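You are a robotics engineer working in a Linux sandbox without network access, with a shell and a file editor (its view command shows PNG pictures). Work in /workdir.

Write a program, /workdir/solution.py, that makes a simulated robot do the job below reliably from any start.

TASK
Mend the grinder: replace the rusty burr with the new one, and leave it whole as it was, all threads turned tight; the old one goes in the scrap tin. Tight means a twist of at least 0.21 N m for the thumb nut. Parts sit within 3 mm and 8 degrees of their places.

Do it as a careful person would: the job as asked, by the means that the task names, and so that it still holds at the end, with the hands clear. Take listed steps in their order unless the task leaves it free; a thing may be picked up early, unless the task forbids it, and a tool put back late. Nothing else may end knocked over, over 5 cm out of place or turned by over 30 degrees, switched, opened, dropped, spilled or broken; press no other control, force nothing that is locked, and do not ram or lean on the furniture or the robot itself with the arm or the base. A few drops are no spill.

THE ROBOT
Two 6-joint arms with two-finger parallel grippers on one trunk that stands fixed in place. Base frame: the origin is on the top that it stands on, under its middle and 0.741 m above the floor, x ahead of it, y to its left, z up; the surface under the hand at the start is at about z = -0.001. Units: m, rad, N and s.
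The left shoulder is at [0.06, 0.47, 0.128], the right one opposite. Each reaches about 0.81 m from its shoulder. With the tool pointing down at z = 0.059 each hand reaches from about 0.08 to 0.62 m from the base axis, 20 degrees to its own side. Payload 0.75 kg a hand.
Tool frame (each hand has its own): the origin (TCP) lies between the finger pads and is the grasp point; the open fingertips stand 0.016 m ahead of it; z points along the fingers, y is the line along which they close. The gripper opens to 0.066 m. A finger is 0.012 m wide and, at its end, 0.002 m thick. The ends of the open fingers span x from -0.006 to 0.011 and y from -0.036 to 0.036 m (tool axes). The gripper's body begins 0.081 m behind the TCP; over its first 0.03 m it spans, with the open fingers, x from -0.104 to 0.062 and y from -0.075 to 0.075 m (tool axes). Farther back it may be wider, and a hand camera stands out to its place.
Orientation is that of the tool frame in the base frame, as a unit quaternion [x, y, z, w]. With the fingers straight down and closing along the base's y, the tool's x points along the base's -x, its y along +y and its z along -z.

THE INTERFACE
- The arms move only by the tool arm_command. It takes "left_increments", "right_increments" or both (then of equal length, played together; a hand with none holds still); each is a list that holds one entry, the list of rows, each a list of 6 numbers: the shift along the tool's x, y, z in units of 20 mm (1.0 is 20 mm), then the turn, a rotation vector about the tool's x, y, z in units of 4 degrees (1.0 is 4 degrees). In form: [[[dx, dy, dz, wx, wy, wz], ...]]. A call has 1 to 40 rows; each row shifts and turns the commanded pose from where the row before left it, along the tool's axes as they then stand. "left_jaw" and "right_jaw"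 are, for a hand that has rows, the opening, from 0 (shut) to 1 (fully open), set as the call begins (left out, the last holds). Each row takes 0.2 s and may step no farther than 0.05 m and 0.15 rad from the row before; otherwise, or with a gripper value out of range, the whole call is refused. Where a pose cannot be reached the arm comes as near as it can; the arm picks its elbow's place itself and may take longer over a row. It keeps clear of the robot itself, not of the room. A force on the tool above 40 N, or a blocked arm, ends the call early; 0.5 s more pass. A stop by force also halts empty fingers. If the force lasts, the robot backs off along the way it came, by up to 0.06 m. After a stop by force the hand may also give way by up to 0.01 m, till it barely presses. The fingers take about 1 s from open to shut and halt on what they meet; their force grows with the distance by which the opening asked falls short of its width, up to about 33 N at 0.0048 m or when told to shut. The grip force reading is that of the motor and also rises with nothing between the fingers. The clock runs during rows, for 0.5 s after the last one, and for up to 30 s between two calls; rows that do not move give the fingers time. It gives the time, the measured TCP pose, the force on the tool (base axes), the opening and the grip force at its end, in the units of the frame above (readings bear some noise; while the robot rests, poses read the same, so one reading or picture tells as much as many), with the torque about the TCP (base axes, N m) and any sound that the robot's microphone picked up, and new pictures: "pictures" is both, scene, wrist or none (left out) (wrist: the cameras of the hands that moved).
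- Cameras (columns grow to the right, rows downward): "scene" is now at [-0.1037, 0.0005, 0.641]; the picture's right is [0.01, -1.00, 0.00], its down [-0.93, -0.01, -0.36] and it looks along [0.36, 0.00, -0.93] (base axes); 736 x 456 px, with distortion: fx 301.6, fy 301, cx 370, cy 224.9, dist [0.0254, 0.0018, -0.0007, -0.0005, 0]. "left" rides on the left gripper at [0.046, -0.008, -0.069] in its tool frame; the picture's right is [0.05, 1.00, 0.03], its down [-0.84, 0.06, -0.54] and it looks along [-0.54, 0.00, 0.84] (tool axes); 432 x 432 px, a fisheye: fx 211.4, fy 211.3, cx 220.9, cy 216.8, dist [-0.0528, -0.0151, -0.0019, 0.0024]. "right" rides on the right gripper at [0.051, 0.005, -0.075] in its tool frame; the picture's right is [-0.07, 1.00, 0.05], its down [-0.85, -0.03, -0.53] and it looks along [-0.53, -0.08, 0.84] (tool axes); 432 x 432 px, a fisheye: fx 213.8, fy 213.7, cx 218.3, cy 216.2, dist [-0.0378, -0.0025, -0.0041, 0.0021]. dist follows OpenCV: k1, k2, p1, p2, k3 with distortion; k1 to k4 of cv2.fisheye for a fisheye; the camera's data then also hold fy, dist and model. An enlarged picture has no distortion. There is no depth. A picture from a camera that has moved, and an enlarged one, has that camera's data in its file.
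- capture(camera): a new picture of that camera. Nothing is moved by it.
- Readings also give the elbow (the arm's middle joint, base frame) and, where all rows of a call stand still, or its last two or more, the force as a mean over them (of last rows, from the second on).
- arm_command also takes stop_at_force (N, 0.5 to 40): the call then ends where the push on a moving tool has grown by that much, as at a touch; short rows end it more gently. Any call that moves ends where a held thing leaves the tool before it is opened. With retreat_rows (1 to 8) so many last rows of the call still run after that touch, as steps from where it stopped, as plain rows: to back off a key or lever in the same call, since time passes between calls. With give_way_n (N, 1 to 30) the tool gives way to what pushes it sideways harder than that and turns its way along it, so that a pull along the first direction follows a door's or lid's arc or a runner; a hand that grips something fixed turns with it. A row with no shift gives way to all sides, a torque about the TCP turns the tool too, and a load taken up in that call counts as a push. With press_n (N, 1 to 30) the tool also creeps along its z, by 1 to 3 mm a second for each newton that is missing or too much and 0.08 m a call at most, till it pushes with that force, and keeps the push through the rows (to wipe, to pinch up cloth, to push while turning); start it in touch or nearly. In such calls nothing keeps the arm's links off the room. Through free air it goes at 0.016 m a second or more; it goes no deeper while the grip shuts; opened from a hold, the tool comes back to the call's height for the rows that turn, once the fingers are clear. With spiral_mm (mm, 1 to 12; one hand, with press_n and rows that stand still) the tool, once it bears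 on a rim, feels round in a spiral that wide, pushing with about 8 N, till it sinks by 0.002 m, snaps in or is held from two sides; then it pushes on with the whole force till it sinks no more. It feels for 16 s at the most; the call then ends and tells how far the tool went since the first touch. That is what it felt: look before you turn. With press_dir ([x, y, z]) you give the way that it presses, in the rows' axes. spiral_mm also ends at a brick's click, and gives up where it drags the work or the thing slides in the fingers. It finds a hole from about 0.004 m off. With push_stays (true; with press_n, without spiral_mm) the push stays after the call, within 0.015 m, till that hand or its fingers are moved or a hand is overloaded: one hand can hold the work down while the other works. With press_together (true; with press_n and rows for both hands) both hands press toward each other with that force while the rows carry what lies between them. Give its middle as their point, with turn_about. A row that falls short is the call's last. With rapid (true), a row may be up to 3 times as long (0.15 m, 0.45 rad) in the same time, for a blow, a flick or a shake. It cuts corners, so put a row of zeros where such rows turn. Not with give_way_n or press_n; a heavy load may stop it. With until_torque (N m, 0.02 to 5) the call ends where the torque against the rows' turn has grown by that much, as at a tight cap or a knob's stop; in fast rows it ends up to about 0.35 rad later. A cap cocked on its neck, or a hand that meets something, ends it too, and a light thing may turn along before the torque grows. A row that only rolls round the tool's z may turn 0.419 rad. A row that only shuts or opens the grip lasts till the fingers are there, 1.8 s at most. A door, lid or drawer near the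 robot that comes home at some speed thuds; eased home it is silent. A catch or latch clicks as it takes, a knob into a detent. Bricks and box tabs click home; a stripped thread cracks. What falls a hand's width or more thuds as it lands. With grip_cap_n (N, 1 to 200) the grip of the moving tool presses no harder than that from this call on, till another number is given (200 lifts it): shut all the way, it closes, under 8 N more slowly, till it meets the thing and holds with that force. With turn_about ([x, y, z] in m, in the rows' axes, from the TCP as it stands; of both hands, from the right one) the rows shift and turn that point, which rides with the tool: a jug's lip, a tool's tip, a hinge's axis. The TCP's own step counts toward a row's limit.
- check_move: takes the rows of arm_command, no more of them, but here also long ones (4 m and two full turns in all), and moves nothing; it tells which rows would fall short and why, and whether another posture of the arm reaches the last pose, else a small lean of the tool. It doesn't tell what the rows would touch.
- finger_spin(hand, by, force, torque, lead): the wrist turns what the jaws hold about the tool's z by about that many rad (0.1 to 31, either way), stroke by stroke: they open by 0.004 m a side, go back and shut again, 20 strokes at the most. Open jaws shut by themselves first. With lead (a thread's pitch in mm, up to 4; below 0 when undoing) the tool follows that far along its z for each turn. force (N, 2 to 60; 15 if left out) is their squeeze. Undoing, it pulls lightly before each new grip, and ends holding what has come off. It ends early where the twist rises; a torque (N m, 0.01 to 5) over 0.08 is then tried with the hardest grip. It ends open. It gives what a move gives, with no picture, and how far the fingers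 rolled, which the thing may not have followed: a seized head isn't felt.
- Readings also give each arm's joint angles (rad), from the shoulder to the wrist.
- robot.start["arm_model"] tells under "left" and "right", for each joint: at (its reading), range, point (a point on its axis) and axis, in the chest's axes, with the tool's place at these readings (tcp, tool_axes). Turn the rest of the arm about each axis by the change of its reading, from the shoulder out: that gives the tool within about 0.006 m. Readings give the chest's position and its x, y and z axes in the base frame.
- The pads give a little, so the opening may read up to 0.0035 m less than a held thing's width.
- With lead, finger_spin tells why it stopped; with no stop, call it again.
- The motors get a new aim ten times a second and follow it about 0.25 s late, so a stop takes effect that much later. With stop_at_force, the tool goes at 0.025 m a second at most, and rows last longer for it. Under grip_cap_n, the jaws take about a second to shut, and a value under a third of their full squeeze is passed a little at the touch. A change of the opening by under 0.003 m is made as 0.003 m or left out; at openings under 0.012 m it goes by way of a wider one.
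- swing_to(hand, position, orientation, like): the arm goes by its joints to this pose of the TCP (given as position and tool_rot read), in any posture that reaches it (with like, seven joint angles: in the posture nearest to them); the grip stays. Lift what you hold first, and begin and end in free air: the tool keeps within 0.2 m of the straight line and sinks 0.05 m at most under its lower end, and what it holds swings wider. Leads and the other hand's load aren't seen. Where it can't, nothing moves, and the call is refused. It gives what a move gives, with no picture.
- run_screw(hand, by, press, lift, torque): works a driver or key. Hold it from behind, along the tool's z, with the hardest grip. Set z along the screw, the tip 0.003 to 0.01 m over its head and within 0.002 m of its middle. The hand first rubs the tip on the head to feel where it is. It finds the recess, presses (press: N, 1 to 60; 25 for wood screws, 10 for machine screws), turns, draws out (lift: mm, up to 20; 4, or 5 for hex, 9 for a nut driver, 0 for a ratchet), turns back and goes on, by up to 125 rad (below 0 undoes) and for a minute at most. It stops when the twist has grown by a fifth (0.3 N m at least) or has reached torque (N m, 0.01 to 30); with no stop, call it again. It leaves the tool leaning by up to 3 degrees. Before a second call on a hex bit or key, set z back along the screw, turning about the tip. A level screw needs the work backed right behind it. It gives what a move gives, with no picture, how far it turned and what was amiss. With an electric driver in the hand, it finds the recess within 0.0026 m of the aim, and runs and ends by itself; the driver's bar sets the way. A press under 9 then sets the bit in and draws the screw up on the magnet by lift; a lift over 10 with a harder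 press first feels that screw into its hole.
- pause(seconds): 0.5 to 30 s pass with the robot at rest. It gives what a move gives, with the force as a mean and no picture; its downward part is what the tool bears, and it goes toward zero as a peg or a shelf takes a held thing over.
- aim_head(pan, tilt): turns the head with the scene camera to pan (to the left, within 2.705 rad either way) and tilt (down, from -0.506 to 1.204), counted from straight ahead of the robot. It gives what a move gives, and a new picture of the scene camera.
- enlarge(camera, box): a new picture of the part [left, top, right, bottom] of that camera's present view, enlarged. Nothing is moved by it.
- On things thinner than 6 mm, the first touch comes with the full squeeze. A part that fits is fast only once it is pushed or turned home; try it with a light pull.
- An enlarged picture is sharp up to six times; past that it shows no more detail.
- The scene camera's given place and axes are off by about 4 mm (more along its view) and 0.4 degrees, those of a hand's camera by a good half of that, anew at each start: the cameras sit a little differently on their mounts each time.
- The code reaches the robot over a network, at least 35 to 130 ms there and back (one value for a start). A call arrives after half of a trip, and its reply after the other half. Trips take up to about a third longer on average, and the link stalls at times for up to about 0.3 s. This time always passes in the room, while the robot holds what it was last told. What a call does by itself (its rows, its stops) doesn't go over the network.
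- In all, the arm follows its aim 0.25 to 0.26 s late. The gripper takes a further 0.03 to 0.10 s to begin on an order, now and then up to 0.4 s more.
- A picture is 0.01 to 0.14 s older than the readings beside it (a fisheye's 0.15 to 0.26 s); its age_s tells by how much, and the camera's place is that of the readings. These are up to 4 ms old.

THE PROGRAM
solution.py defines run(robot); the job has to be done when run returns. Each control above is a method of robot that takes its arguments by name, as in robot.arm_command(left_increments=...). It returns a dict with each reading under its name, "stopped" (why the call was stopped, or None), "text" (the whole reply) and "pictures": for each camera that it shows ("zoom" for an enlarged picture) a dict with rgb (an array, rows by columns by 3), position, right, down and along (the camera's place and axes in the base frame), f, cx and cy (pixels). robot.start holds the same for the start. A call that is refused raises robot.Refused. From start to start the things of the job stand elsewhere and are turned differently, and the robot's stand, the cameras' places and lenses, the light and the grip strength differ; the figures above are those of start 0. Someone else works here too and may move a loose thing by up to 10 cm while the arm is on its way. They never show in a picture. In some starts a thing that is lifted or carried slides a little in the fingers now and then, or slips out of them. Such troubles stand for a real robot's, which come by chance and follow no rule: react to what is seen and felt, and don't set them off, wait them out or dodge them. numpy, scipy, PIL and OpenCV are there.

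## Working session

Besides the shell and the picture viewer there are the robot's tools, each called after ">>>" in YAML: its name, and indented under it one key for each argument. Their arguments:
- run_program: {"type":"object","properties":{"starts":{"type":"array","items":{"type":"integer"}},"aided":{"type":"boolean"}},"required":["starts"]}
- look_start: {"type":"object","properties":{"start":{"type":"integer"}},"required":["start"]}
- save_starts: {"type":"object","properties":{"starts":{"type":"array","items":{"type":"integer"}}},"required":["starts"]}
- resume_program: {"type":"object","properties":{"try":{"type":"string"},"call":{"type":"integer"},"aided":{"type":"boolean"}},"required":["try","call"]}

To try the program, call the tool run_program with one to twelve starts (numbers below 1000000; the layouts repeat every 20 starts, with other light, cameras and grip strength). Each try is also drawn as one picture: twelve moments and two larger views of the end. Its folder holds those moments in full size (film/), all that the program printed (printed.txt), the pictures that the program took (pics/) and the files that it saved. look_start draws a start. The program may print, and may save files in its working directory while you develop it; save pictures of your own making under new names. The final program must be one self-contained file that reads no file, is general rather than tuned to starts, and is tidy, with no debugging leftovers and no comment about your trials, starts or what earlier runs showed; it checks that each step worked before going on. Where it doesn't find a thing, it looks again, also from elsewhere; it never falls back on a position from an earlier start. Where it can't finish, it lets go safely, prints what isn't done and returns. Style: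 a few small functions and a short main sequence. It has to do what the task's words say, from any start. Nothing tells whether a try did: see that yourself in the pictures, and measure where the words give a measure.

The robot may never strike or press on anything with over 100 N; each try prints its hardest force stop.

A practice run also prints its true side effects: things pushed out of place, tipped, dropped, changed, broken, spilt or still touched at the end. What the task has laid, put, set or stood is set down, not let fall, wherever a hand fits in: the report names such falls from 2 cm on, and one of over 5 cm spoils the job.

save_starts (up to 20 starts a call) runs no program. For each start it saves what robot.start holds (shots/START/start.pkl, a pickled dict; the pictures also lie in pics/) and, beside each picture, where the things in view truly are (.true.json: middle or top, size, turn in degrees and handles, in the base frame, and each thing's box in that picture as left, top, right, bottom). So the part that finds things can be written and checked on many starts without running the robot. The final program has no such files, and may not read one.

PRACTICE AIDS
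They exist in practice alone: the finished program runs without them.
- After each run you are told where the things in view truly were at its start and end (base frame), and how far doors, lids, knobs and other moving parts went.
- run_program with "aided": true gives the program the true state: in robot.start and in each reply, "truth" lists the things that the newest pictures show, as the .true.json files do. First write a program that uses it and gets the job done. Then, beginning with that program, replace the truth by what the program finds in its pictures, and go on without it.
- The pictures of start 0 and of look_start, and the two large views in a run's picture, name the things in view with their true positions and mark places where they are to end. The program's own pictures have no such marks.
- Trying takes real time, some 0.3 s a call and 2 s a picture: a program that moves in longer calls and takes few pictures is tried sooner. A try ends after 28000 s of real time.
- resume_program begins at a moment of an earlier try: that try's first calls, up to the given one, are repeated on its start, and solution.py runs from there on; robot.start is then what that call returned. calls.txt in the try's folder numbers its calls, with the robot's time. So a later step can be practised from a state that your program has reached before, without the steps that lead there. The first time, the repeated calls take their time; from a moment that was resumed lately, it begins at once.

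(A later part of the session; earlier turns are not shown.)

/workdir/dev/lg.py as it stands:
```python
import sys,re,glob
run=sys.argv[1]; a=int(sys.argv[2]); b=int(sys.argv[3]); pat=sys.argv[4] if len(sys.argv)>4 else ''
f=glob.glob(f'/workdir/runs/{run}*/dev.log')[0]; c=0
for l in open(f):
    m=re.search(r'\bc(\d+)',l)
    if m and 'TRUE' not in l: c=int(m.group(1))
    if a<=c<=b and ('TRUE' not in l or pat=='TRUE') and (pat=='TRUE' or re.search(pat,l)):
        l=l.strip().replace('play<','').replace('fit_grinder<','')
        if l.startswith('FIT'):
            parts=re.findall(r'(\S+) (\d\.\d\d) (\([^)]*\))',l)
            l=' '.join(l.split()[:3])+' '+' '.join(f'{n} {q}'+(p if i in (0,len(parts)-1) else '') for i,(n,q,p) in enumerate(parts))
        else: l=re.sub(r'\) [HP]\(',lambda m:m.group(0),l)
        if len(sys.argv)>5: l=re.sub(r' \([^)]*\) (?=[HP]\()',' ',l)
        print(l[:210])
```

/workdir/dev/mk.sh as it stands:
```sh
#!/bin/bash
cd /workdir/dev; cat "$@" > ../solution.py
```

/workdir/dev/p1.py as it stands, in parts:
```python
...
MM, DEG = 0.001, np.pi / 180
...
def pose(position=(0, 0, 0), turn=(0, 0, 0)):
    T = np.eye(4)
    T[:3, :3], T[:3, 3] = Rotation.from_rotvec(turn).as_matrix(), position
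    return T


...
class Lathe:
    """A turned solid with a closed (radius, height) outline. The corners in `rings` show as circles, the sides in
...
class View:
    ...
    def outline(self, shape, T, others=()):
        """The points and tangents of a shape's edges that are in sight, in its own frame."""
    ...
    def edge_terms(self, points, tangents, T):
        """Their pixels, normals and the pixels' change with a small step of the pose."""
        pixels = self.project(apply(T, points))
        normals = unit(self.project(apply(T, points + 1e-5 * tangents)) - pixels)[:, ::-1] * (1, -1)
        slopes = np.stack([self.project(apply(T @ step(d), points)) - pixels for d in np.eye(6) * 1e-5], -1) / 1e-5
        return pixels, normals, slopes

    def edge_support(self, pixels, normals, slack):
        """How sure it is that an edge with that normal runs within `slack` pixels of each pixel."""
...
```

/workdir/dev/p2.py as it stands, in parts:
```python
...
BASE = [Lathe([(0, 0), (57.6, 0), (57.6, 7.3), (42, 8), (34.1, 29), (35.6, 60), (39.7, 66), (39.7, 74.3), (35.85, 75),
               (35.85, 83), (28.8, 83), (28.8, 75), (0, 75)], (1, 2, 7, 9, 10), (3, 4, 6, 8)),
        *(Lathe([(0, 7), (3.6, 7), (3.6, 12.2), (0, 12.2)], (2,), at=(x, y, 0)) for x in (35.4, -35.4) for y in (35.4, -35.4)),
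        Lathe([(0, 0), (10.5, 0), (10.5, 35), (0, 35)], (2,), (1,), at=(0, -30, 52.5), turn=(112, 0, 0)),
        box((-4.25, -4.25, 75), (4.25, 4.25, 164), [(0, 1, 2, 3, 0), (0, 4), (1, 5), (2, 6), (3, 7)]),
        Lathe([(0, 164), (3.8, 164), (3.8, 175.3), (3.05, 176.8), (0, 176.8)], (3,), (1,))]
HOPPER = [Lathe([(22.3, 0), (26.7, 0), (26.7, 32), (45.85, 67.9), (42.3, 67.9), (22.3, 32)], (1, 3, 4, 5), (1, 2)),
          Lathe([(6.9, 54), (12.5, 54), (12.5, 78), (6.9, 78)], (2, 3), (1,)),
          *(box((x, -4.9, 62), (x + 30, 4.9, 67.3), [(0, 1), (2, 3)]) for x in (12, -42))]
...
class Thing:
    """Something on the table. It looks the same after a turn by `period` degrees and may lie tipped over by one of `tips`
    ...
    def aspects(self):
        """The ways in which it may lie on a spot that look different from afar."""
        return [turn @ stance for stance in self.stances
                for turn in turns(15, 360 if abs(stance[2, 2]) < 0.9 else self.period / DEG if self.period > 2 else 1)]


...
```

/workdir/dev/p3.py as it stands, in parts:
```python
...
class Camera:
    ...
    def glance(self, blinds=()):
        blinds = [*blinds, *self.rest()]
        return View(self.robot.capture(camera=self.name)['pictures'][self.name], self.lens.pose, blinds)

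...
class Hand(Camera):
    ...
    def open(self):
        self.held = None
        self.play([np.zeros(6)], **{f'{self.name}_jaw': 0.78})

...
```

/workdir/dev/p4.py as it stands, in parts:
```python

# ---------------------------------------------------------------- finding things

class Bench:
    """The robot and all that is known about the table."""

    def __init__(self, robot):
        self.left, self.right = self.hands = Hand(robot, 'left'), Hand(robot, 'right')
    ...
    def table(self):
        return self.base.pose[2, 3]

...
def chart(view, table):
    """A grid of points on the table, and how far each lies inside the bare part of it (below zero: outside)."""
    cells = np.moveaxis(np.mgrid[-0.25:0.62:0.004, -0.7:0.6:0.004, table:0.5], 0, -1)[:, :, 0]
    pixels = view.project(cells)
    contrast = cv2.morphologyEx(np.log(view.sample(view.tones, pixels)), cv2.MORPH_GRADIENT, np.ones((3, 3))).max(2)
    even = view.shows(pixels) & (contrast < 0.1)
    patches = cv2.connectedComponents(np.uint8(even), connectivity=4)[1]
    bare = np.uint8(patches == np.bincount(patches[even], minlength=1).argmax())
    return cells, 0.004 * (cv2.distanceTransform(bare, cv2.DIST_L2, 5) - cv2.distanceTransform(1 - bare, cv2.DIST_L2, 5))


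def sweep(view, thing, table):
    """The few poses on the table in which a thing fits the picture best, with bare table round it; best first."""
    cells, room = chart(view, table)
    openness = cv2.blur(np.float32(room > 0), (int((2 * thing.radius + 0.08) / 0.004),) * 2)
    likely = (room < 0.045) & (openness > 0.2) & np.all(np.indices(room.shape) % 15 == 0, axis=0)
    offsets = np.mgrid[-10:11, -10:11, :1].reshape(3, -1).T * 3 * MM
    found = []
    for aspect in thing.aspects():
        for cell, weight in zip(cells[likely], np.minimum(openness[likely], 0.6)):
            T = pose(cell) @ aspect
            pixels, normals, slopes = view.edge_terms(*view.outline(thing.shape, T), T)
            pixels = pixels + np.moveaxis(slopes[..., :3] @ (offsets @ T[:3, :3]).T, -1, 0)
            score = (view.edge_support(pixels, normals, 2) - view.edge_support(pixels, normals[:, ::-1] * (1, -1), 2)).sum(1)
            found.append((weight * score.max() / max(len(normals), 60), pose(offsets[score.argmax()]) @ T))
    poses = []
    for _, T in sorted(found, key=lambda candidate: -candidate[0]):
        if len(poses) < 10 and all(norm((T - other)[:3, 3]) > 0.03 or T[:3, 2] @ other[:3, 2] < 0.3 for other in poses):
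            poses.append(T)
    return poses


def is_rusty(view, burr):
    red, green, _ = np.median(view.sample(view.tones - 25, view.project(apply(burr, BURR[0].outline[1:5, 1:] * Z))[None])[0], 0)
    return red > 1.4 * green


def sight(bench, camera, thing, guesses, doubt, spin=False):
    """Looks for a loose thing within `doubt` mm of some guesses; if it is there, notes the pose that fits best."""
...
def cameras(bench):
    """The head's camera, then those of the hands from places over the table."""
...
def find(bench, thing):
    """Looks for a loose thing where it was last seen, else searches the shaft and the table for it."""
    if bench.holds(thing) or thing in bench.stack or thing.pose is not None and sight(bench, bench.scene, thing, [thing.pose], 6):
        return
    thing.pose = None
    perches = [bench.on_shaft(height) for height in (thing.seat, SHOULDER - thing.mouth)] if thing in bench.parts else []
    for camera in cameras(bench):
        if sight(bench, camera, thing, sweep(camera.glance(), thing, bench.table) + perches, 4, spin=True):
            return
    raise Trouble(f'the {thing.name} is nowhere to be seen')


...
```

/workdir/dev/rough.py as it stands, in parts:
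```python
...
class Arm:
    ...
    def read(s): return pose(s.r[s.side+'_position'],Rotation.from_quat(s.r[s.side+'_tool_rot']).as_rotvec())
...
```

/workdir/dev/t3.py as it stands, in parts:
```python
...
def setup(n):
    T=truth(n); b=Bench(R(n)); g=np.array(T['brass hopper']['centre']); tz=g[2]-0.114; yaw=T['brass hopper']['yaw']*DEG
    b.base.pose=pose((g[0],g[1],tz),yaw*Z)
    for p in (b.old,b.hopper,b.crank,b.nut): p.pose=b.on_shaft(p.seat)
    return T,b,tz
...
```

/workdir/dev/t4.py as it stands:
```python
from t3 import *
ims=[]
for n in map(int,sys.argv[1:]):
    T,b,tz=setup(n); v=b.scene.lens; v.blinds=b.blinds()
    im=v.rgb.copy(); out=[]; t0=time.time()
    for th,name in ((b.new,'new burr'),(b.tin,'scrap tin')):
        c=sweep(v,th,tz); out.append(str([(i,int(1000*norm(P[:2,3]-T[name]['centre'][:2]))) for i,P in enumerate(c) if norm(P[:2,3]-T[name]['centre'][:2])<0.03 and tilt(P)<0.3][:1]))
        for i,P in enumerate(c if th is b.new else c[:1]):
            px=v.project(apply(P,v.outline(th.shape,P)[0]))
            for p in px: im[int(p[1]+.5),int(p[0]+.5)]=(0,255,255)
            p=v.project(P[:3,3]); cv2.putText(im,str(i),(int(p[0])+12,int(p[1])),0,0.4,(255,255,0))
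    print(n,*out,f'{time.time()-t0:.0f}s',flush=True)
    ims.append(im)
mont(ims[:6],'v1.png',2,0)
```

View /workdir/dev/v1.png

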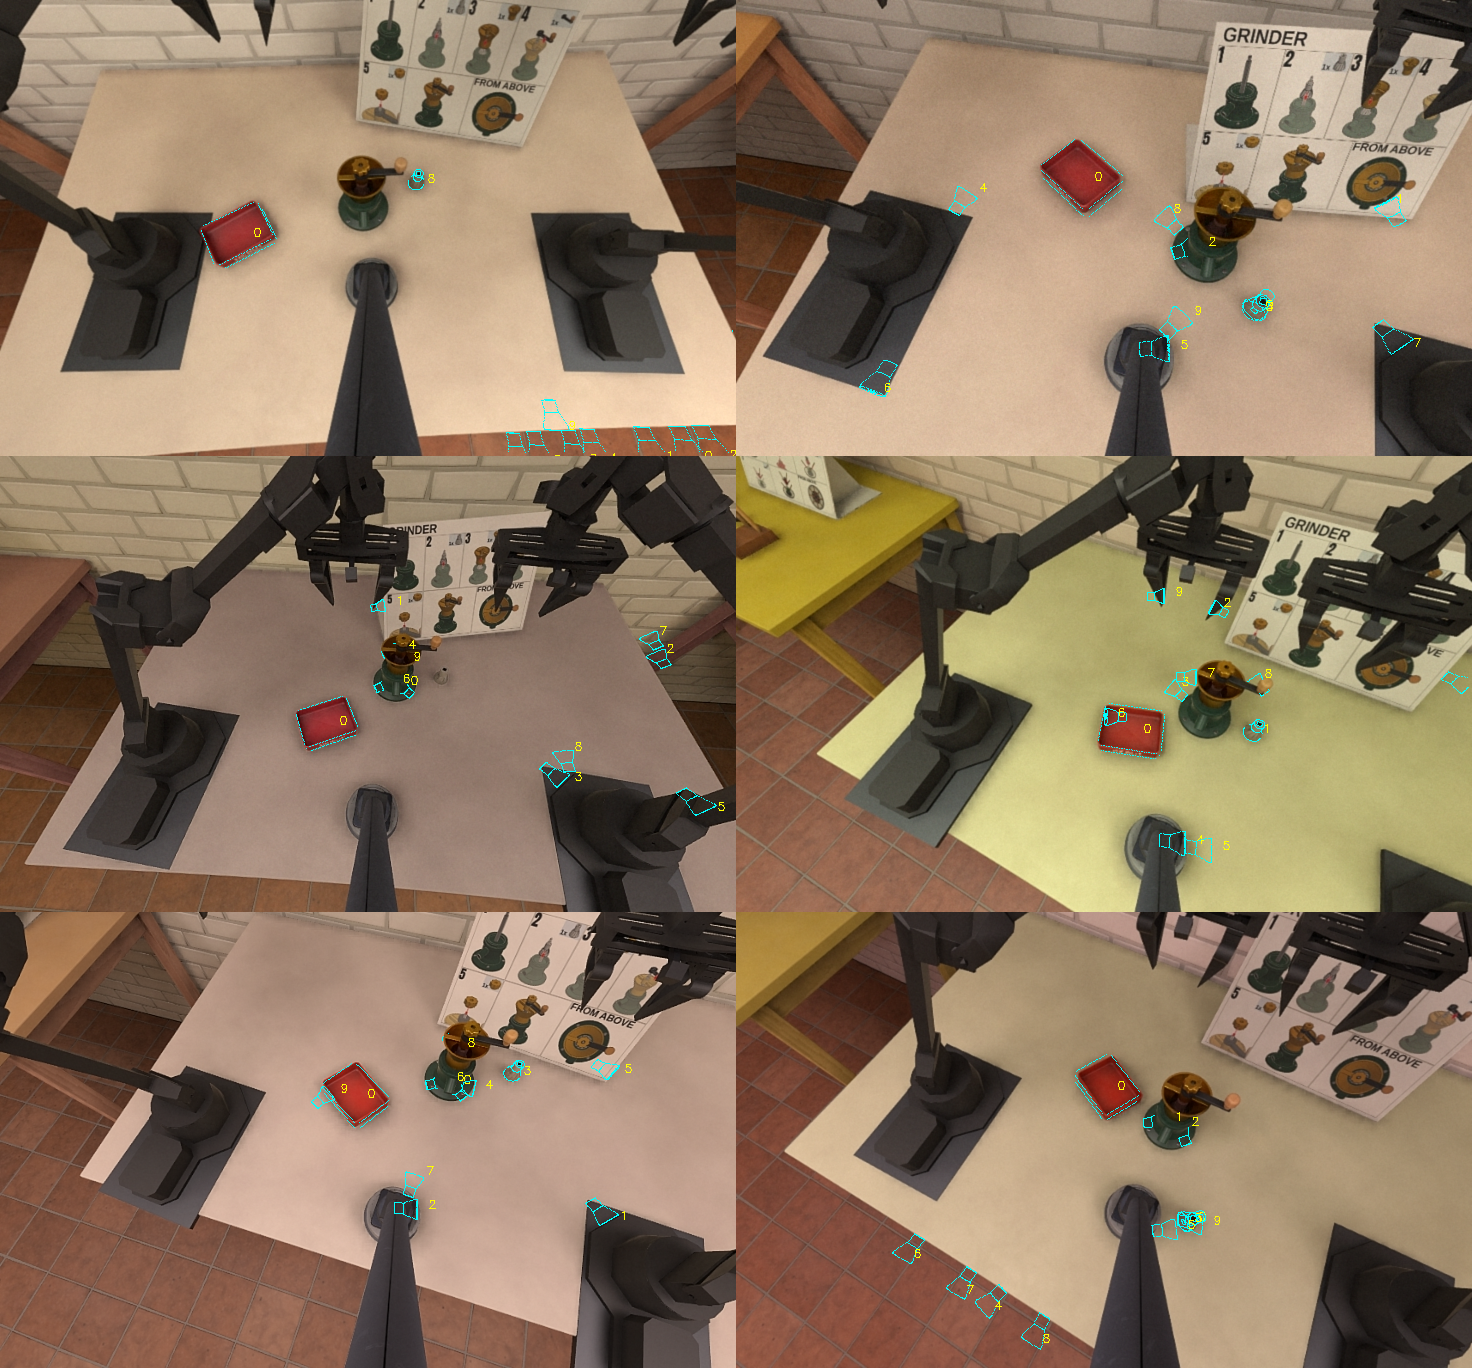

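```bash
cd /workdir/dev && python3 - <<'E'
s=open('p4.py').read()
old=s[s.index("def sweep"):s.index("def is_rusty")]
new='''def sweep(view, thing, table):
    """The few poses in which a thing fits the picture best, at spots where something of its size interrupts the bare table."""
    cells, room = chart(view, table)
    disc = cv2.getStructuringElement(cv2.MORPH_ELLIPSE, (2 * int(thing.radius / GRID) + 9,) * 2)
    lumps = cv2.erode(cv2.morphologyEx(np.uint8(room < 0), cv2.MORPH_TOPHAT, disc), np.ones((4, 4)))
    offsets = np.mgrid[-10:11, -10:11, :1].reshape(3, -1).T * 3 * MM
    found = []
    for cell in cells[::15, ::15][cv2.dilate(lumps, np.ones((25, 25)))[::15, ::15] > 0]:
        for T in (pose(cell) @ aspect for aspect in thing.aspects()):
            pixels, normals, slopes = view.edge_terms(*view.outline(thing.shape, T), T)
            pixels = pixels + np.moveaxis(slopes[..., :3] @ (offsets @ T[:3, :3]).T, -1, 0)
            support = view.edge_support(pixels, normals, 2) - view.edge_support(pixels, normals[:, ::-1] * (1, -1), 2)
            score = support @ (1 / (np.sum((normals @ normals.T) ** 16, axis=1) + 10))  # all directions count alike
            found.append((score.max(), pose(offsets[score.argmax()]) @ T))
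    poses = []
    for _, T in sorted(found, key=lambda candidate: -candidate[0]):
        if len(poses) < 10 and all(norm((T - other)[:3, 3]) > 0.03 or T[:3, 2] @ other[:3, 2] < 0.3 for other in poses):
            poses.append(T)
    return poses


'''
s=s.replace(old,new)
s=s.replace("np.mgrid[-0.25:0.62:0.004, -0.7:0.6:0.004, table:0.5]","np.mgrid[-0.25:0.62:GRID, -0.7:0.6:GRID, table:0.5]").replace("return cells, 0.004 * (","return cells, GRID * (")
s=s.replace('''finding things

class Bench''','''finding things

GRID = 4 * MM


class Bench''')
open('p4.py','w').write(s)
E
sed -i 's/; v.blinds=b.blinds()//' t4.py; python3 t4.py 1 2 3 5 6 7 9 10 12 14 > o1.txt & cd /workdir/dev;  python3 t4.py 15 16 17 19; wait; cat o1.txt;  python3 t4.py 0 4 8 11 18 13
```

```text
15 [(0, 5)] [(0, 4)] 9s
16 [(0, 0)] [(0, 1)] 7s
17 [(0, 8)] [(0, 6)] 6s
19 [(0, 5)] [(0, 7)] 5s
1 [(0, 5)] [(0, 2)] 8s
2 [(0, 4)] [(0, 0)] 10s
3 [(0, 4)] [(0, 0)] 9s
5 [] [(0, 0)] 8s
6 [(0, 5)] [(0, 6)] 6s
7 [(0, 7)] [(0, 7)] 6s
9 [(0, 5)] [(0, 3)] 3s
10 [(0, 5)] [(0, 7)] 7s
12 [(0, 0)] [(0, 1)] 9s
14 [(0, 2)] [(0, 9)] 10s
0 [(0, 12)] [(0, 3)] 14s
4 [(0, 5)] [(0, 15)] 7s
8 [(0, 0)] [(0, 0)] 5s
11 [(0, 3)] [(0, 2)] 6s
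18 [(0, 4)] [(0, 1)] 6s
13 [(0, 2)] [(0, 3)] 10s
```

View /workdir/dev/v1.png

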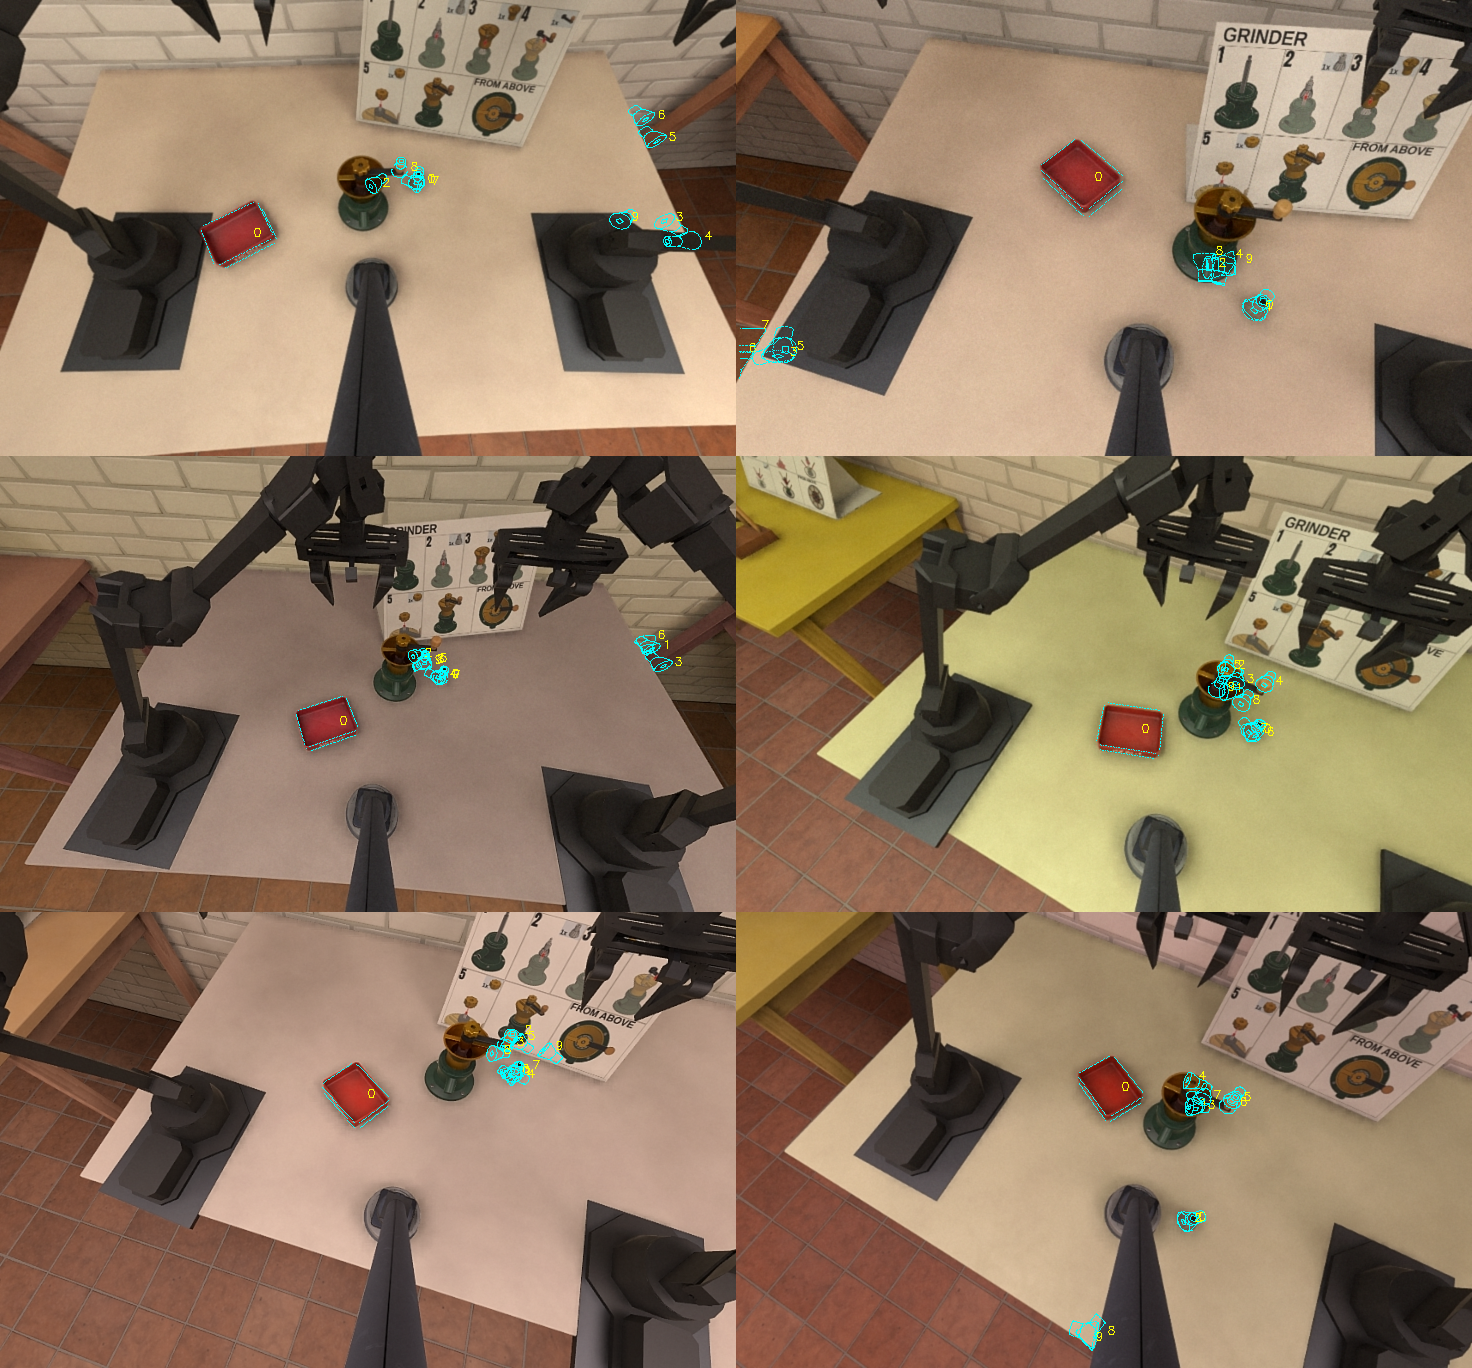

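```bash
cd /workdir/dev && python3 - <<'E'
s=open('p4.py').read()
s=s.replace('''def sweep(view, thing, table):
    """The few poses in which a thing fits the picture best, at spots where something of its size interrupts the bare table."""
    cells, room = chart(view, table)
    disc = cv2.getStructuringElement(cv2.MORPH_ELLIPSE, (2 * int(thing.radius / GRID) + 9,) * 2)
    lumps = cv2.erode(cv2.morphologyEx(np.uint8(room < 0), cv2.MORPH_TOPHAT, disc), np.ones((4, 4)))
''','''def sweep(view, thing, table, nooks=()):
    """The few poses in which a thing fits the picture best, where something of its size interrupts the bare table
    or near one of the poses `nooks`."""
    cells, room = chart(view, table)
    disc = cv2.getStructuringElement(cv2.MORPH_ELLIPSE, (2 * int(thing.radius / GRID) + 9,) * 2)
    lumps = cv2.erode(cv2.morphologyEx(np.uint8(room < 0), cv2.MORPH_TOPHAT, disc), np.ones((4, 4)))
    for nook in nooks:
        lumps |= norm(cells - nook[:3, 3], axis=2) < 0.04
''')
s=s.replace('''    for camera in cameras(bench):
        if sight(bench, camera, thing, sweep(camera.glance(), thing, bench.table) + perches, 4, spin=True):''','''    nooks = [other.pose for other in (bench.base, bench.tin) if other.pose is not None]
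    for camera in cameras(bench):
        if sight(bench, camera, thing, sweep(camera.glance(), thing, bench.table, nooks) + perches, 4, spin=True):''')
open('p4.py','w').write(s)
E
cat > t5.py <<'E'
from t3 import *
body = Thing('grinder', [BASE[0], *(Lathe(s.outline / MM, s.rings, s.limbs, at=(0, 0, 75)) for s in HOPPER[:2])], 1)
for n in range(20):
    T,b,tz=setup(n); v=b.scene.lens; t0=time.time()
    c=sweep(v,body,0); print(n,[(i,int(1000*norm((P-b.base.pose)[:2,3]))) for i,P in enumerate(c) if norm((P-b.base.pose)[:2,3])<0.03][:1],f'{time.time()-t0:.0f}s',end='; ')
E
python3 t5.py; ./mk.sh p1.py p2.py p3.py p4.py log.py
```

```text
0 [(0, 7)] 5s; 1 [(0, 6)] 4s; 2 [(0, 2)] 5s; 3 [(0, 3)] 4s; 4 [(0, 7)] 3s; 5 [(0, 3)] 4s; 6 [(0, 4)] 3s; 7 [(0, 2)] 3s; 8 [(0, 0)] 3s; 9 [(0, 5)] 2s; 10 [(0, 5)] 4s; 11 [(0, 4)] 3s; 12 [(0, 6)] 3s; 13 [(0, 4)] 4s; 14 [(0, 4)] 4s; 15 [(0, 1)] 4s; 16 [(0, 2)] 3s; 17 [(0, 8)] 3s; 18 [(0, 4)] 3s; 19 [(0, 4)] 3s; 
```

>>> run_program:
  starts: [13,16,5,14]
  aided: true

```text
start 13: the program ran to its end; ended at 415 s after 286 calls; force stops 0; side effects: spicemill burr old is still touched; picture: runs/017_start13/film.png
truly, at the start (base frame, m): new burr middle [0.036, -0.104, 0.021], turned 175.0 degrees; brass hopper middle [0.214, 0.006, 0.113], turned -92.0 degrees; grinder handle middle [0.213, -0.028, 0.17], turned -92.0 degrees; thumb nut middle [0.214, 0.006, 0.172], turned -92.0 degrees; rusty burr middle [0.214, 0.006, 0.096], turned -92.0 degrees; scrap tin top [0.232, 0.164, 0.003], turned -122.0 degrees; scrap tin middle [0.232, 0.164, 0.013], turned -122.0 degrees; leaflet middle [0.537, -0.196, 0.131], turned -94.0 degrees
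truly, at the end (base frame, m): new burr middle [0.036, -0.104, 0.021], turned 175.0 degrees; brass hopper middle [0.283, -0.306, 0.038], turned -122.0 degrees; grinder handle middle [0.133, -0.213, 0.017], turned -82.0 degrees; thumb nut middle [0.254, -0.172, 0.007], turned -139.0 degrees; rusty burr middle [0.067, 0.46, 0.267], turned -89.0 degrees; scrap tin top [0.232, 0.164, 0.003], turned -122.0 degrees; scrap tin middle [0.232, 0.164, 0.013], turned -122.0 degrees; leaflet middle [0.537, -0.196, 0.131], turned -94.0 degrees
[c270] the left arm does not get through
[c274] the left arm does not get through
[c277] the left arm does not get through
[c280] the left arm does not get through
[c283] the left arm does not get through
[c286] the left arm does not get through
real 385s cpu 31s

start 16: the program ran to its end; ended at 1173 s after 895 calls; force stops 0; side effects: none; picture: runs/017_start16/film.png
truly, at the start (base frame, m): new burr middle [0.335, -0.169, 0.018], turned -132.0 degrees; brass hopper middle [0.379, -0.031, 0.11], turned -92.0 degrees; grinder handle middle [0.378, -0.066, 0.165], turned -92.0 degrees; thumb nut middle [0.379, -0.031, 0.172], turned -160.0 degrees; rusty burr middle [0.379, -0.031, 0.093], turned -92.0 degrees; scrap tin top [0.291, 0.19, 0.0], turned -92.0 degrees; scrap tin middle [0.291, 0.19, 0.01], turned -92.0 degrees
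truly, at the end (base frame, m): new burr middle [0.379, -0.031, 0.093], turned -92.0 degrees; brass hopper middle [0.378, -0.032, 0.11], turned -93.0 degrees; grinder handle middle [0.381, -0.064, 0.167], turned -87.0 degrees; thumb nut middle [0.379, -0.031, 0.17], turned 53.0 degrees; rusty burr middle [0.291, 0.185, 0.022], turned -101.0 degrees; scrap tin top [0.291, 0.19, 0.0], turned -92.0 degrees; scrap tin middle [0.291, 0.19, 0.01], turned -92.0 degrees
[c112] the thumb nut slipped out of the fingers
[c292] the hopper slipped out of the fingers
[c444] the new burr sits askew in the fingers
real 1159s cpu 129s

start 5: the program ran to its end; ended at 892 s after 675 calls; force stops 0; side effects: none; picture: runs/017_start5/film.png
truly, at the start (base frame, m): new burr middle [0.24, -0.139, 0.018], turned -174.0 degrees; brass hopper middle [0.18, -0.082, 0.11], turned -89.0 degrees; grinder handle middle [0.18, -0.116, 0.167], turned -89.0 degrees; thumb nut middle [0.18, -0.082, 0.169], turned -89.0 degrees; rusty burr middle [0.18, -0.082, 0.093], turned -89.0 degrees; scrap tin top [0.079, 0.203, 0.0], turned -53.0 degrees; leaflet middle [0.479, -0.264, 0.128], turned -90.0 degrees
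truly, at the end (base frame, m): new burr middle [0.18, -0.082, 0.093], turned -89.0 degrees; brass hopper middle [0.181, -0.082, 0.11], turned -90.0 degrees; grinder handle middle [0.18, -0.115, 0.167], turned -91.0 degrees; thumb nut middle [0.18, -0.082, 0.169], turned -63.0 degrees; rusty burr middle [0.083, 0.198, 0.022], turned -98.0 degrees; scrap tin top [0.079, 0.203, 0.0], turned -53.0 degrees; leaflet middle [0.479, -0.264, 0.128], turned -90.0 degrees
real 837s cpu 61s

start 14: the program ran to its end; ended at 1039 s after 718 calls; force stops 0; side effects: none; picture: runs/017_start14/film.png
truly, at the start (base frame, m): new burr middle [0.143, -0.249, 0.016], turned -13.0 degrees; brass hopper middle [0.162, -0.098, 0.108], turned -85.0 degrees; grinder handle middle [0.164, -0.131, 0.165], turned -85.0 degrees; thumb nut middle [0.162, -0.098, 0.167], turned -85.0 degrees; rusty burr middle [0.162, -0.098, 0.091], turned -85.0 degrees; scrap tin top [0.023, 0.179, -0.002], turned -35.0 degrees; leaflet middle [0.439, -0.213, 0.126], turned -102.0 degrees
truly, at the end (base frame, m): new burr middle [0.161, -0.097, 0.091], turned 95.0 degrees; brass hopper middle [0.161, -0.097, 0.108], turned -86.0 degrees; grinder handle middle [0.163, -0.131, 0.165], turned -88.0 degrees; thumb nut middle [0.162, -0.098, 0.167], turned -14.0 degrees; rusty burr middle [0.025, 0.175, 0.02], turned -99.0 degrees; scrap tin top [0.023, 0.179, -0.002], turned -35.0 degrees; leaflet middle [0.439, -0.213, 0.126], turned -102.0 degrees
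[c205] the hopper slipped out of the fingers
[c441] the hopper slipped out of the fingers
real 1058s cpu 170s
```

```bash
cd /workdir; python3 dev/lg.py 017_start13 235 274 '.' | cut -c1-170
```

```text
FIT52 c235 sight<find<scrap tin 0.54(-0.4,1.5,0.3|h0.3 t-0.1,1.7)
FIT53 c235 sight<find<scrap tin 0.34(1.3,1.2,-0.0|h-29.8 t0.2,0.0)
FIT54 c235 sight<find<scrap tin 0.21(-7.1,-3.0,-0.0|h-15.0 t-0.4,0.2)
FIT55 c235 sight<find<scrap tin 0.33(0.0,-2.3,-0.3|h0.1 t-1.0,-0.2)
FIT56 c235 sight<find<scrap tin 0.22(1.8,-8.0,-0.7|h15.4 t0.7,-0.3)
FIT57 c235 sight<find<scrap tin 0.18(-5.6,-6.8,-0.8|h-13.9 t0.4,-0.0)
FIT58 c236 sight<find<scrap tin 0.66(-0.3,7.4,-0.1|h-1.5 t0.2,-0.3)
FIT59 c236 sight<find<scrap tin 0.31(0.2,4.8,0.2|h-31.0 t0.0,-1.1)
FIT60 c236 sight<find<scrap tin 0.06(1.5,-2.5,-0.5|h27.1 t0.7,-0.9)
FIT61 c236 sight<find<scrap tin 0.52(0.3,11.9,1.5|h-1.3 t-2.0,0.0)
FIT62 c236 sight<find<scrap tin 0.04(0.1,0.7,0.1|h-22.8 t-0.3,0.5)
FIT63 c236 sight<find<scrap tin 0.06(-0.1,0.1,0.1|h8.9 t0.1,-0.1)
FIT64 c237 sight<find<scrap tin 0.91(-0.0,2.5,0.2|h0.2 t5.4,-0.0)
FIT65 c237 sight<find<scrap tin 0.07(-0.7,-1.5,-0.0|h-23.9 t-0.1,0.0)
FIT66 c237 sight<find<scrap tin 0.03(-4.0,0.7,-0.4|h-20.2 t0.6,-0.7)
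FIT67 c237 sight<find<scrap tin 0.55(-1.6,-0.6,-0.1|h0.2 t0.0,-3.7)
FIT68 c237 sight<find<scrap tin 0.30(-2.1,-0.1,0.1|h-29.8 t0.1,0.3)
FIT69 c237 sight<find<scrap tin 0.05(-0.4,0.8,-0.0|h2.3 t-0.1,0.1)
FIT70 c238 sight<find<scrap tin 0.58(-0.0,2.6,0.2|h0.2 t5.4,-0.0)
FIT71 c238 sight<find<scrap tin 0.04(0.1,0.9,0.0|h7.3 t-0.2,-0.1)
FIT72 c238 sight<find<scrap tin 0.18(-1.3,-0.8,-0.0|h30.1 t-0.1,0.1)
FIT73 c238 sight<find<scrap tin 0.34(-1.4,-1.9,-0.3|h0.1 t0.1,-3.7)
FIT74 c238 sight<find<scrap tin 0.02(0.1,0.3,0.0|h-0.3 t0.0,0.0)
FIT75 c238 sight<find<scrap tin 0.06(-0.4,1.5,0.0|h22.5 t0.2,0.0)
FIT76 c239 sight<find<scrap tin 0.59(-0.0,2.7,0.3|h0.2 t5.4,-0.0)
FIT77 c239 sight<find<scrap tin 0.05(-3.5,-7.9,-0.3|h7.1 t0.8,-0.0)
FIT78 c239 sight<find<scrap tin 0.13(-2.4,-3.1,-0.2|h25.6 t-0.4,-0.6)
FIT79 c239 sight<find<scrap tin 0.14(-2.1,-0.8,-0.2|h0.3 t0.2,-2.1)
FIT80 c239 sight<find<scrap tin 0.03(1.1,-2.0,-0.1|h22.1 t-0.1,-0.1)
FIT81 c239 sight<find<scrap tin 0.02(-4.1,3.2,-0.3|h-30.4 t0.5,-0.5)
FIT82 c240 sight<find<scrap tin 0.19(0.2,3.5,-0.2|h4.7 t-0.3,-0.4)
FIT83 c240 sight<find<scrap tin 0.25(-6.8,2.1,0.3|h-4.4 t0.0,-0.4)
FIT84 c240 sight<find<scrap tin 0.20(-9.6,-2.6,0.2|h-5.7 t0.5,-0.7)
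FIT85 c240 sight<find<scrap tin 0.20(-11.6,-4.7,0.2|h6.0 t0.1,0.5)
FIT86 c240 sight<find<scrap tin 0.17(-13.1,-4.2,-0.5|h-6.2 t0.5,-0.6)
FIT87 c240 sight<find<scrap tin 0.18(3.3,-2.9,-0.1|h-11.1 t-0.3,0.0)
FIT88 c241 sight<find<scrap tin 0.40(-1.2,-0.2,0.2|h-3.2 t-2.9,1.8)
FIT89 c241 sight<find<scrap tin 0.32(-1.4,-0.5,0.2|h-31.5 t-0.4,0.2)
FIT90 c241 sight<find<scrap tin 0.08(-3.1,0.1,0.3|h-2.2 t0.5,0.2)
FIT91 c241 sight<find<scrap tin 0.30(11.1,14.3,-1.8|h-2.3 t1.0,-1.1)
FIT92 c241 sight<find<scrap tin 0.06(1.8,0.7,-0.3|h14.5 t0.4,0.8)
FIT93 c241 sight<find<scrap tin 0.34(0.2,1.5,0.2|h27.3 t0.2,-1.3)
FIT94 c242 sight<find<scrap tin 0.51(-2.6,-0.0,0.2|h0.2 t0.0,5.4)
FIT95 c242 sight<find<scrap tin 0.03(3.5,-1.2,-0.1|h-20.6 t-0.1,0.1)
FIT96 c242 sight<find<scrap tin 0.01(-0.0,0.3,-0.0|h2.2 t0.0,0.0)
FIT97 c242 sight<find<scrap tin 0.59(0.0,-12.4,-1.2|h0.2 t5.4,-0.0)
FIT98 c242 sight<find<scrap tin 0.02(-0.7,-0.5,0.0|h-0.9 t0.0,0.1)
FIT99 c242 sight<find<scrap tin 0.02(0.1,0.0,-0.0|h1.2 t0.0,-0.0)
c243 t362 l open<face_grinder (270.8,471.2,309.1|h0.1 t-0.7,0.3) H(-468.5,45.4,308.4|h91.7 t-0.7,0.3) F[4 0 4] M0.02 w51.0
c244 t367 l move<go (197.8,46.4,237.2|h-71.8 t0.8,-5.0) H(-41.8,-15.7,236.6|h19.8 t0.8,-5.0) F[-2 10 -6] M0.00 w51.0
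c245 t368 l rest<look<locate (197.8,46.1,237.4|h-71.8 t0.7,-5.2) H(-41.5,-15.7,236.8|h19.8 t0.7,-5.2) F[-3 10 -5] M-0.01 w51.0
FIT100 c246 locate<face_grinder base 0.92(-11.9,-2.5,-5.5|h2.4 t-1.5,0.9) burr 0.83(-10.7,-0.4,-5.6|h2.1 t-1.5,0.9)
c247 t370 l move<go (211.6,2.6,204.4|h-76.9 t0.0,-9.7) H(1.5,-0.7,203.8|h14.7 t0.0,-9.7) F[-2  5  0] M0.01 w51.0
c248 t371 l rest<look<locate (212.1,1.2,204.8|h-76.9 t0.1,-10.1) H(3.0,-0.1,204.1|h14.7 t0.1,-10.1) F[-3  2  1] M0.00 w51.0
FIT101 c249 locate<confirm base 0.88(-0.1,-0.1,-0.6|h0.2 t-0.3,0.1) burr 0.87(0.1,0.3,-0.6|h0.2 t-0.3,0.1)
c250 t373 l move<lower (212.8,2.8,179.3|h-77.1 t-0.0,-10.1) H(1.4,0.5,178.6|h14.5 t-0.0,-10.1) F[ 2 -6  4] M0.02 w51.0
c251 t374 l move<lower (212.4,3.7,159.5|h-76.9 t-0.0,-10.1) H(0.5,0.1,158.8|h14.7 t-0.0,-10.1) F[ 0 -2  3] M-0.02 w51.0
c252 t376 l move<lower (212.3,4.4,134.8|h-76.6 t-0.1,-10.0) H(-0.2,0.0,134.1|h15.0 t-0.1,-10.0) F[ 1 -3  4] M-0.01 w51.0
c253 t377 l move<lower (212.4,3.8,121.9|h-76.6 t-0.1,-10.0) H(0.4,0.1,121.2|h15.0 t-0.1,-10.0) F[ 1 -1  4] M-0.01 w51.0
c254 t378 l move<lower (212.7,4.9,118.2|h-76.6 t-0.1,-10.0) H(-0.7,0.4,117.5|h15.0 t-0.1,-10.0) F[ 0 -1  3] M0.05 w51.0
c255 t379 l move<lower (213.0,4.1,116.4|h-76.7 t-0.0,-10.0) H(0.0,0.8,115.7|h14.9 t-0.0,-10.0) F[ 1 -1  4] M0.04 w51.0
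c256 t380 l move<lower (213.0,4.0,113.3|h-76.7 t-0.0,-10.0) H(0.1,0.8,112.6|h14.9 t-0.0,-10.0) F[ 1 -1  4] M-0.01 w51.0
c257 t380 l move<lower (212.0,4.5,111.7|h-76.9 t-0.2,-9.9) H(-0.3,-0.3,111.0|h14.7 t-0.2,-9.9) F[ 2 -2  4] M0.00 w51.0
c258 t381 l move<lower (211.8,3.8,110.5|h-76.9 t-0.3,-10.2) H(0.4,-0.5,109.8|h14.7 t-0.3,-10.2) F[0 0 3] M-0.02 w51.0
c259 t382 l close<take_off (213.0,4.1,109.4|h-76.6 t-0.4,-10.1) H(0.1,0.7,108.7|h15.0 t-0.4,-10.1) F[0 2 4] M0.01 w19.8
c260 t383 l move<lift (212.7,4.3,115.4|h-76.9 t-0.4,-9.6) P(-0.4,-0.4,81.0|h-0.4 t-0.2,0.4) F[ 0  1 -6] M-0.01 w19.8
c261 t385 l move<lift (212.4,4.3,130.8|h-77.0 t-0.5,-8.7) P(-0.9,-0.8,96.5|h-0.5 t-0.5,1.2) F[ 4 -9 -5] M-0.05 w19.8
c262 t386 l move<lift (212.1,4.0,153.0|h-76.7 t-0.5,-9.7) P(-0.0,-1.0,118.6|h-0.3 t-0.2,0.3) F[  3  -8 -10] M-0.05 w19.8
c263 t387 l move<lift (211.9,3.6,172.3|h-76.5 t-0.3,-10.4) P(0.7,-0.9,137.9|h-0.0 t0.1,-0.3) F[ 2 -5 -8] M-0.07 w19.8
c264 t388 l move<lift (211.7,4.1,187.7|h-76.6 t-0.2,-10.4) P(0.2,-1.1,153.3|h-0.1 t0.2,-0.3) F[ 1 -4 -8] M0.01 w19.8
c265 t389 l move<lift (211.1,5.3,204.8|h-76.8 t-0.6,-10.1) P(-1.0,-2.1,170.4|h-0.4 t-0.2,-0.1) F[-1  0 -6] M0.01 w19.8
c266 t390 l move<lift (213.2,6.0,226.5|h-76.7 t-0.4,-10.6) P(-1.6,0.2,192.1|h-0.2 t0.0,-0.5) F[-2  8 -6] M0.01 w19.8
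c267 t391 l move<lift (213.8,4.8,236.5|h-76.7 t-0.4,-10.4) P(-0.5,0.8,202.1|h-0.2 t0.0,-0.4) F[-4 11 -7] M-0.01 w19.8
c268 t398 l move<go (-194.9,446.0,220.5|h178.0 t0.7,-8.0) P(-430.3,-418.0,186.2|h-105.4 t0.5,2.2) F[ 5  2 -4] M0.02 w19.8
c269 t399 l move<go (-199.0,446.3,223.7|h177.9 t0.6,-8.7) P(-430.5,-422.5,189.4|h-105.5 t0.6,1.5) F[ 5  0 -6] M0.01 w19.8
c270 t400 l move<go (-200.8,449.2,224.7|h176.9 t0.0,-8.9) P(-433.7,-424.5,190.4|h-106.6 t0.0,1.2) F[ 5  1 -5] M-0.03 w19.8
TROUBLE c270 the left arm does not get through
c271 t400 l move<go (-201.1,449.1,243.2|h176.9 t0.0,-9.2) P(-433.6,-425.0,208.8|h-106.6 t0.1,0.9) F[ 4  1 -6] M0.01 w19.8
c272 t401 l move<go (-195.2,447.8,246.9|h-179.4 t-0.0,-8.9) P(-432.6,-418.9,212.6|h-103.0 t-0.0,1.2) F[-7 -2  1] M0.02 w19.8
c273 t402 l move<go (-176.4,447.1,250.4|h-172.3 t-0.5,-8.7) P(-432.8,-400.1,216.1|h-95.9 t-0.5,1.3) F[-6  0  3] M-0.03 w19.8
c274 t403 l move<go (-156.0,446.7,254.5|h-164.9 t-1.0,-8.4) P(-433.3,-379.7,220.2|h-88.5 t-1.1,1.4) F[-6  0  2] M-0.03 w19.8
TROUBLE c274 the left arm does not get through
```

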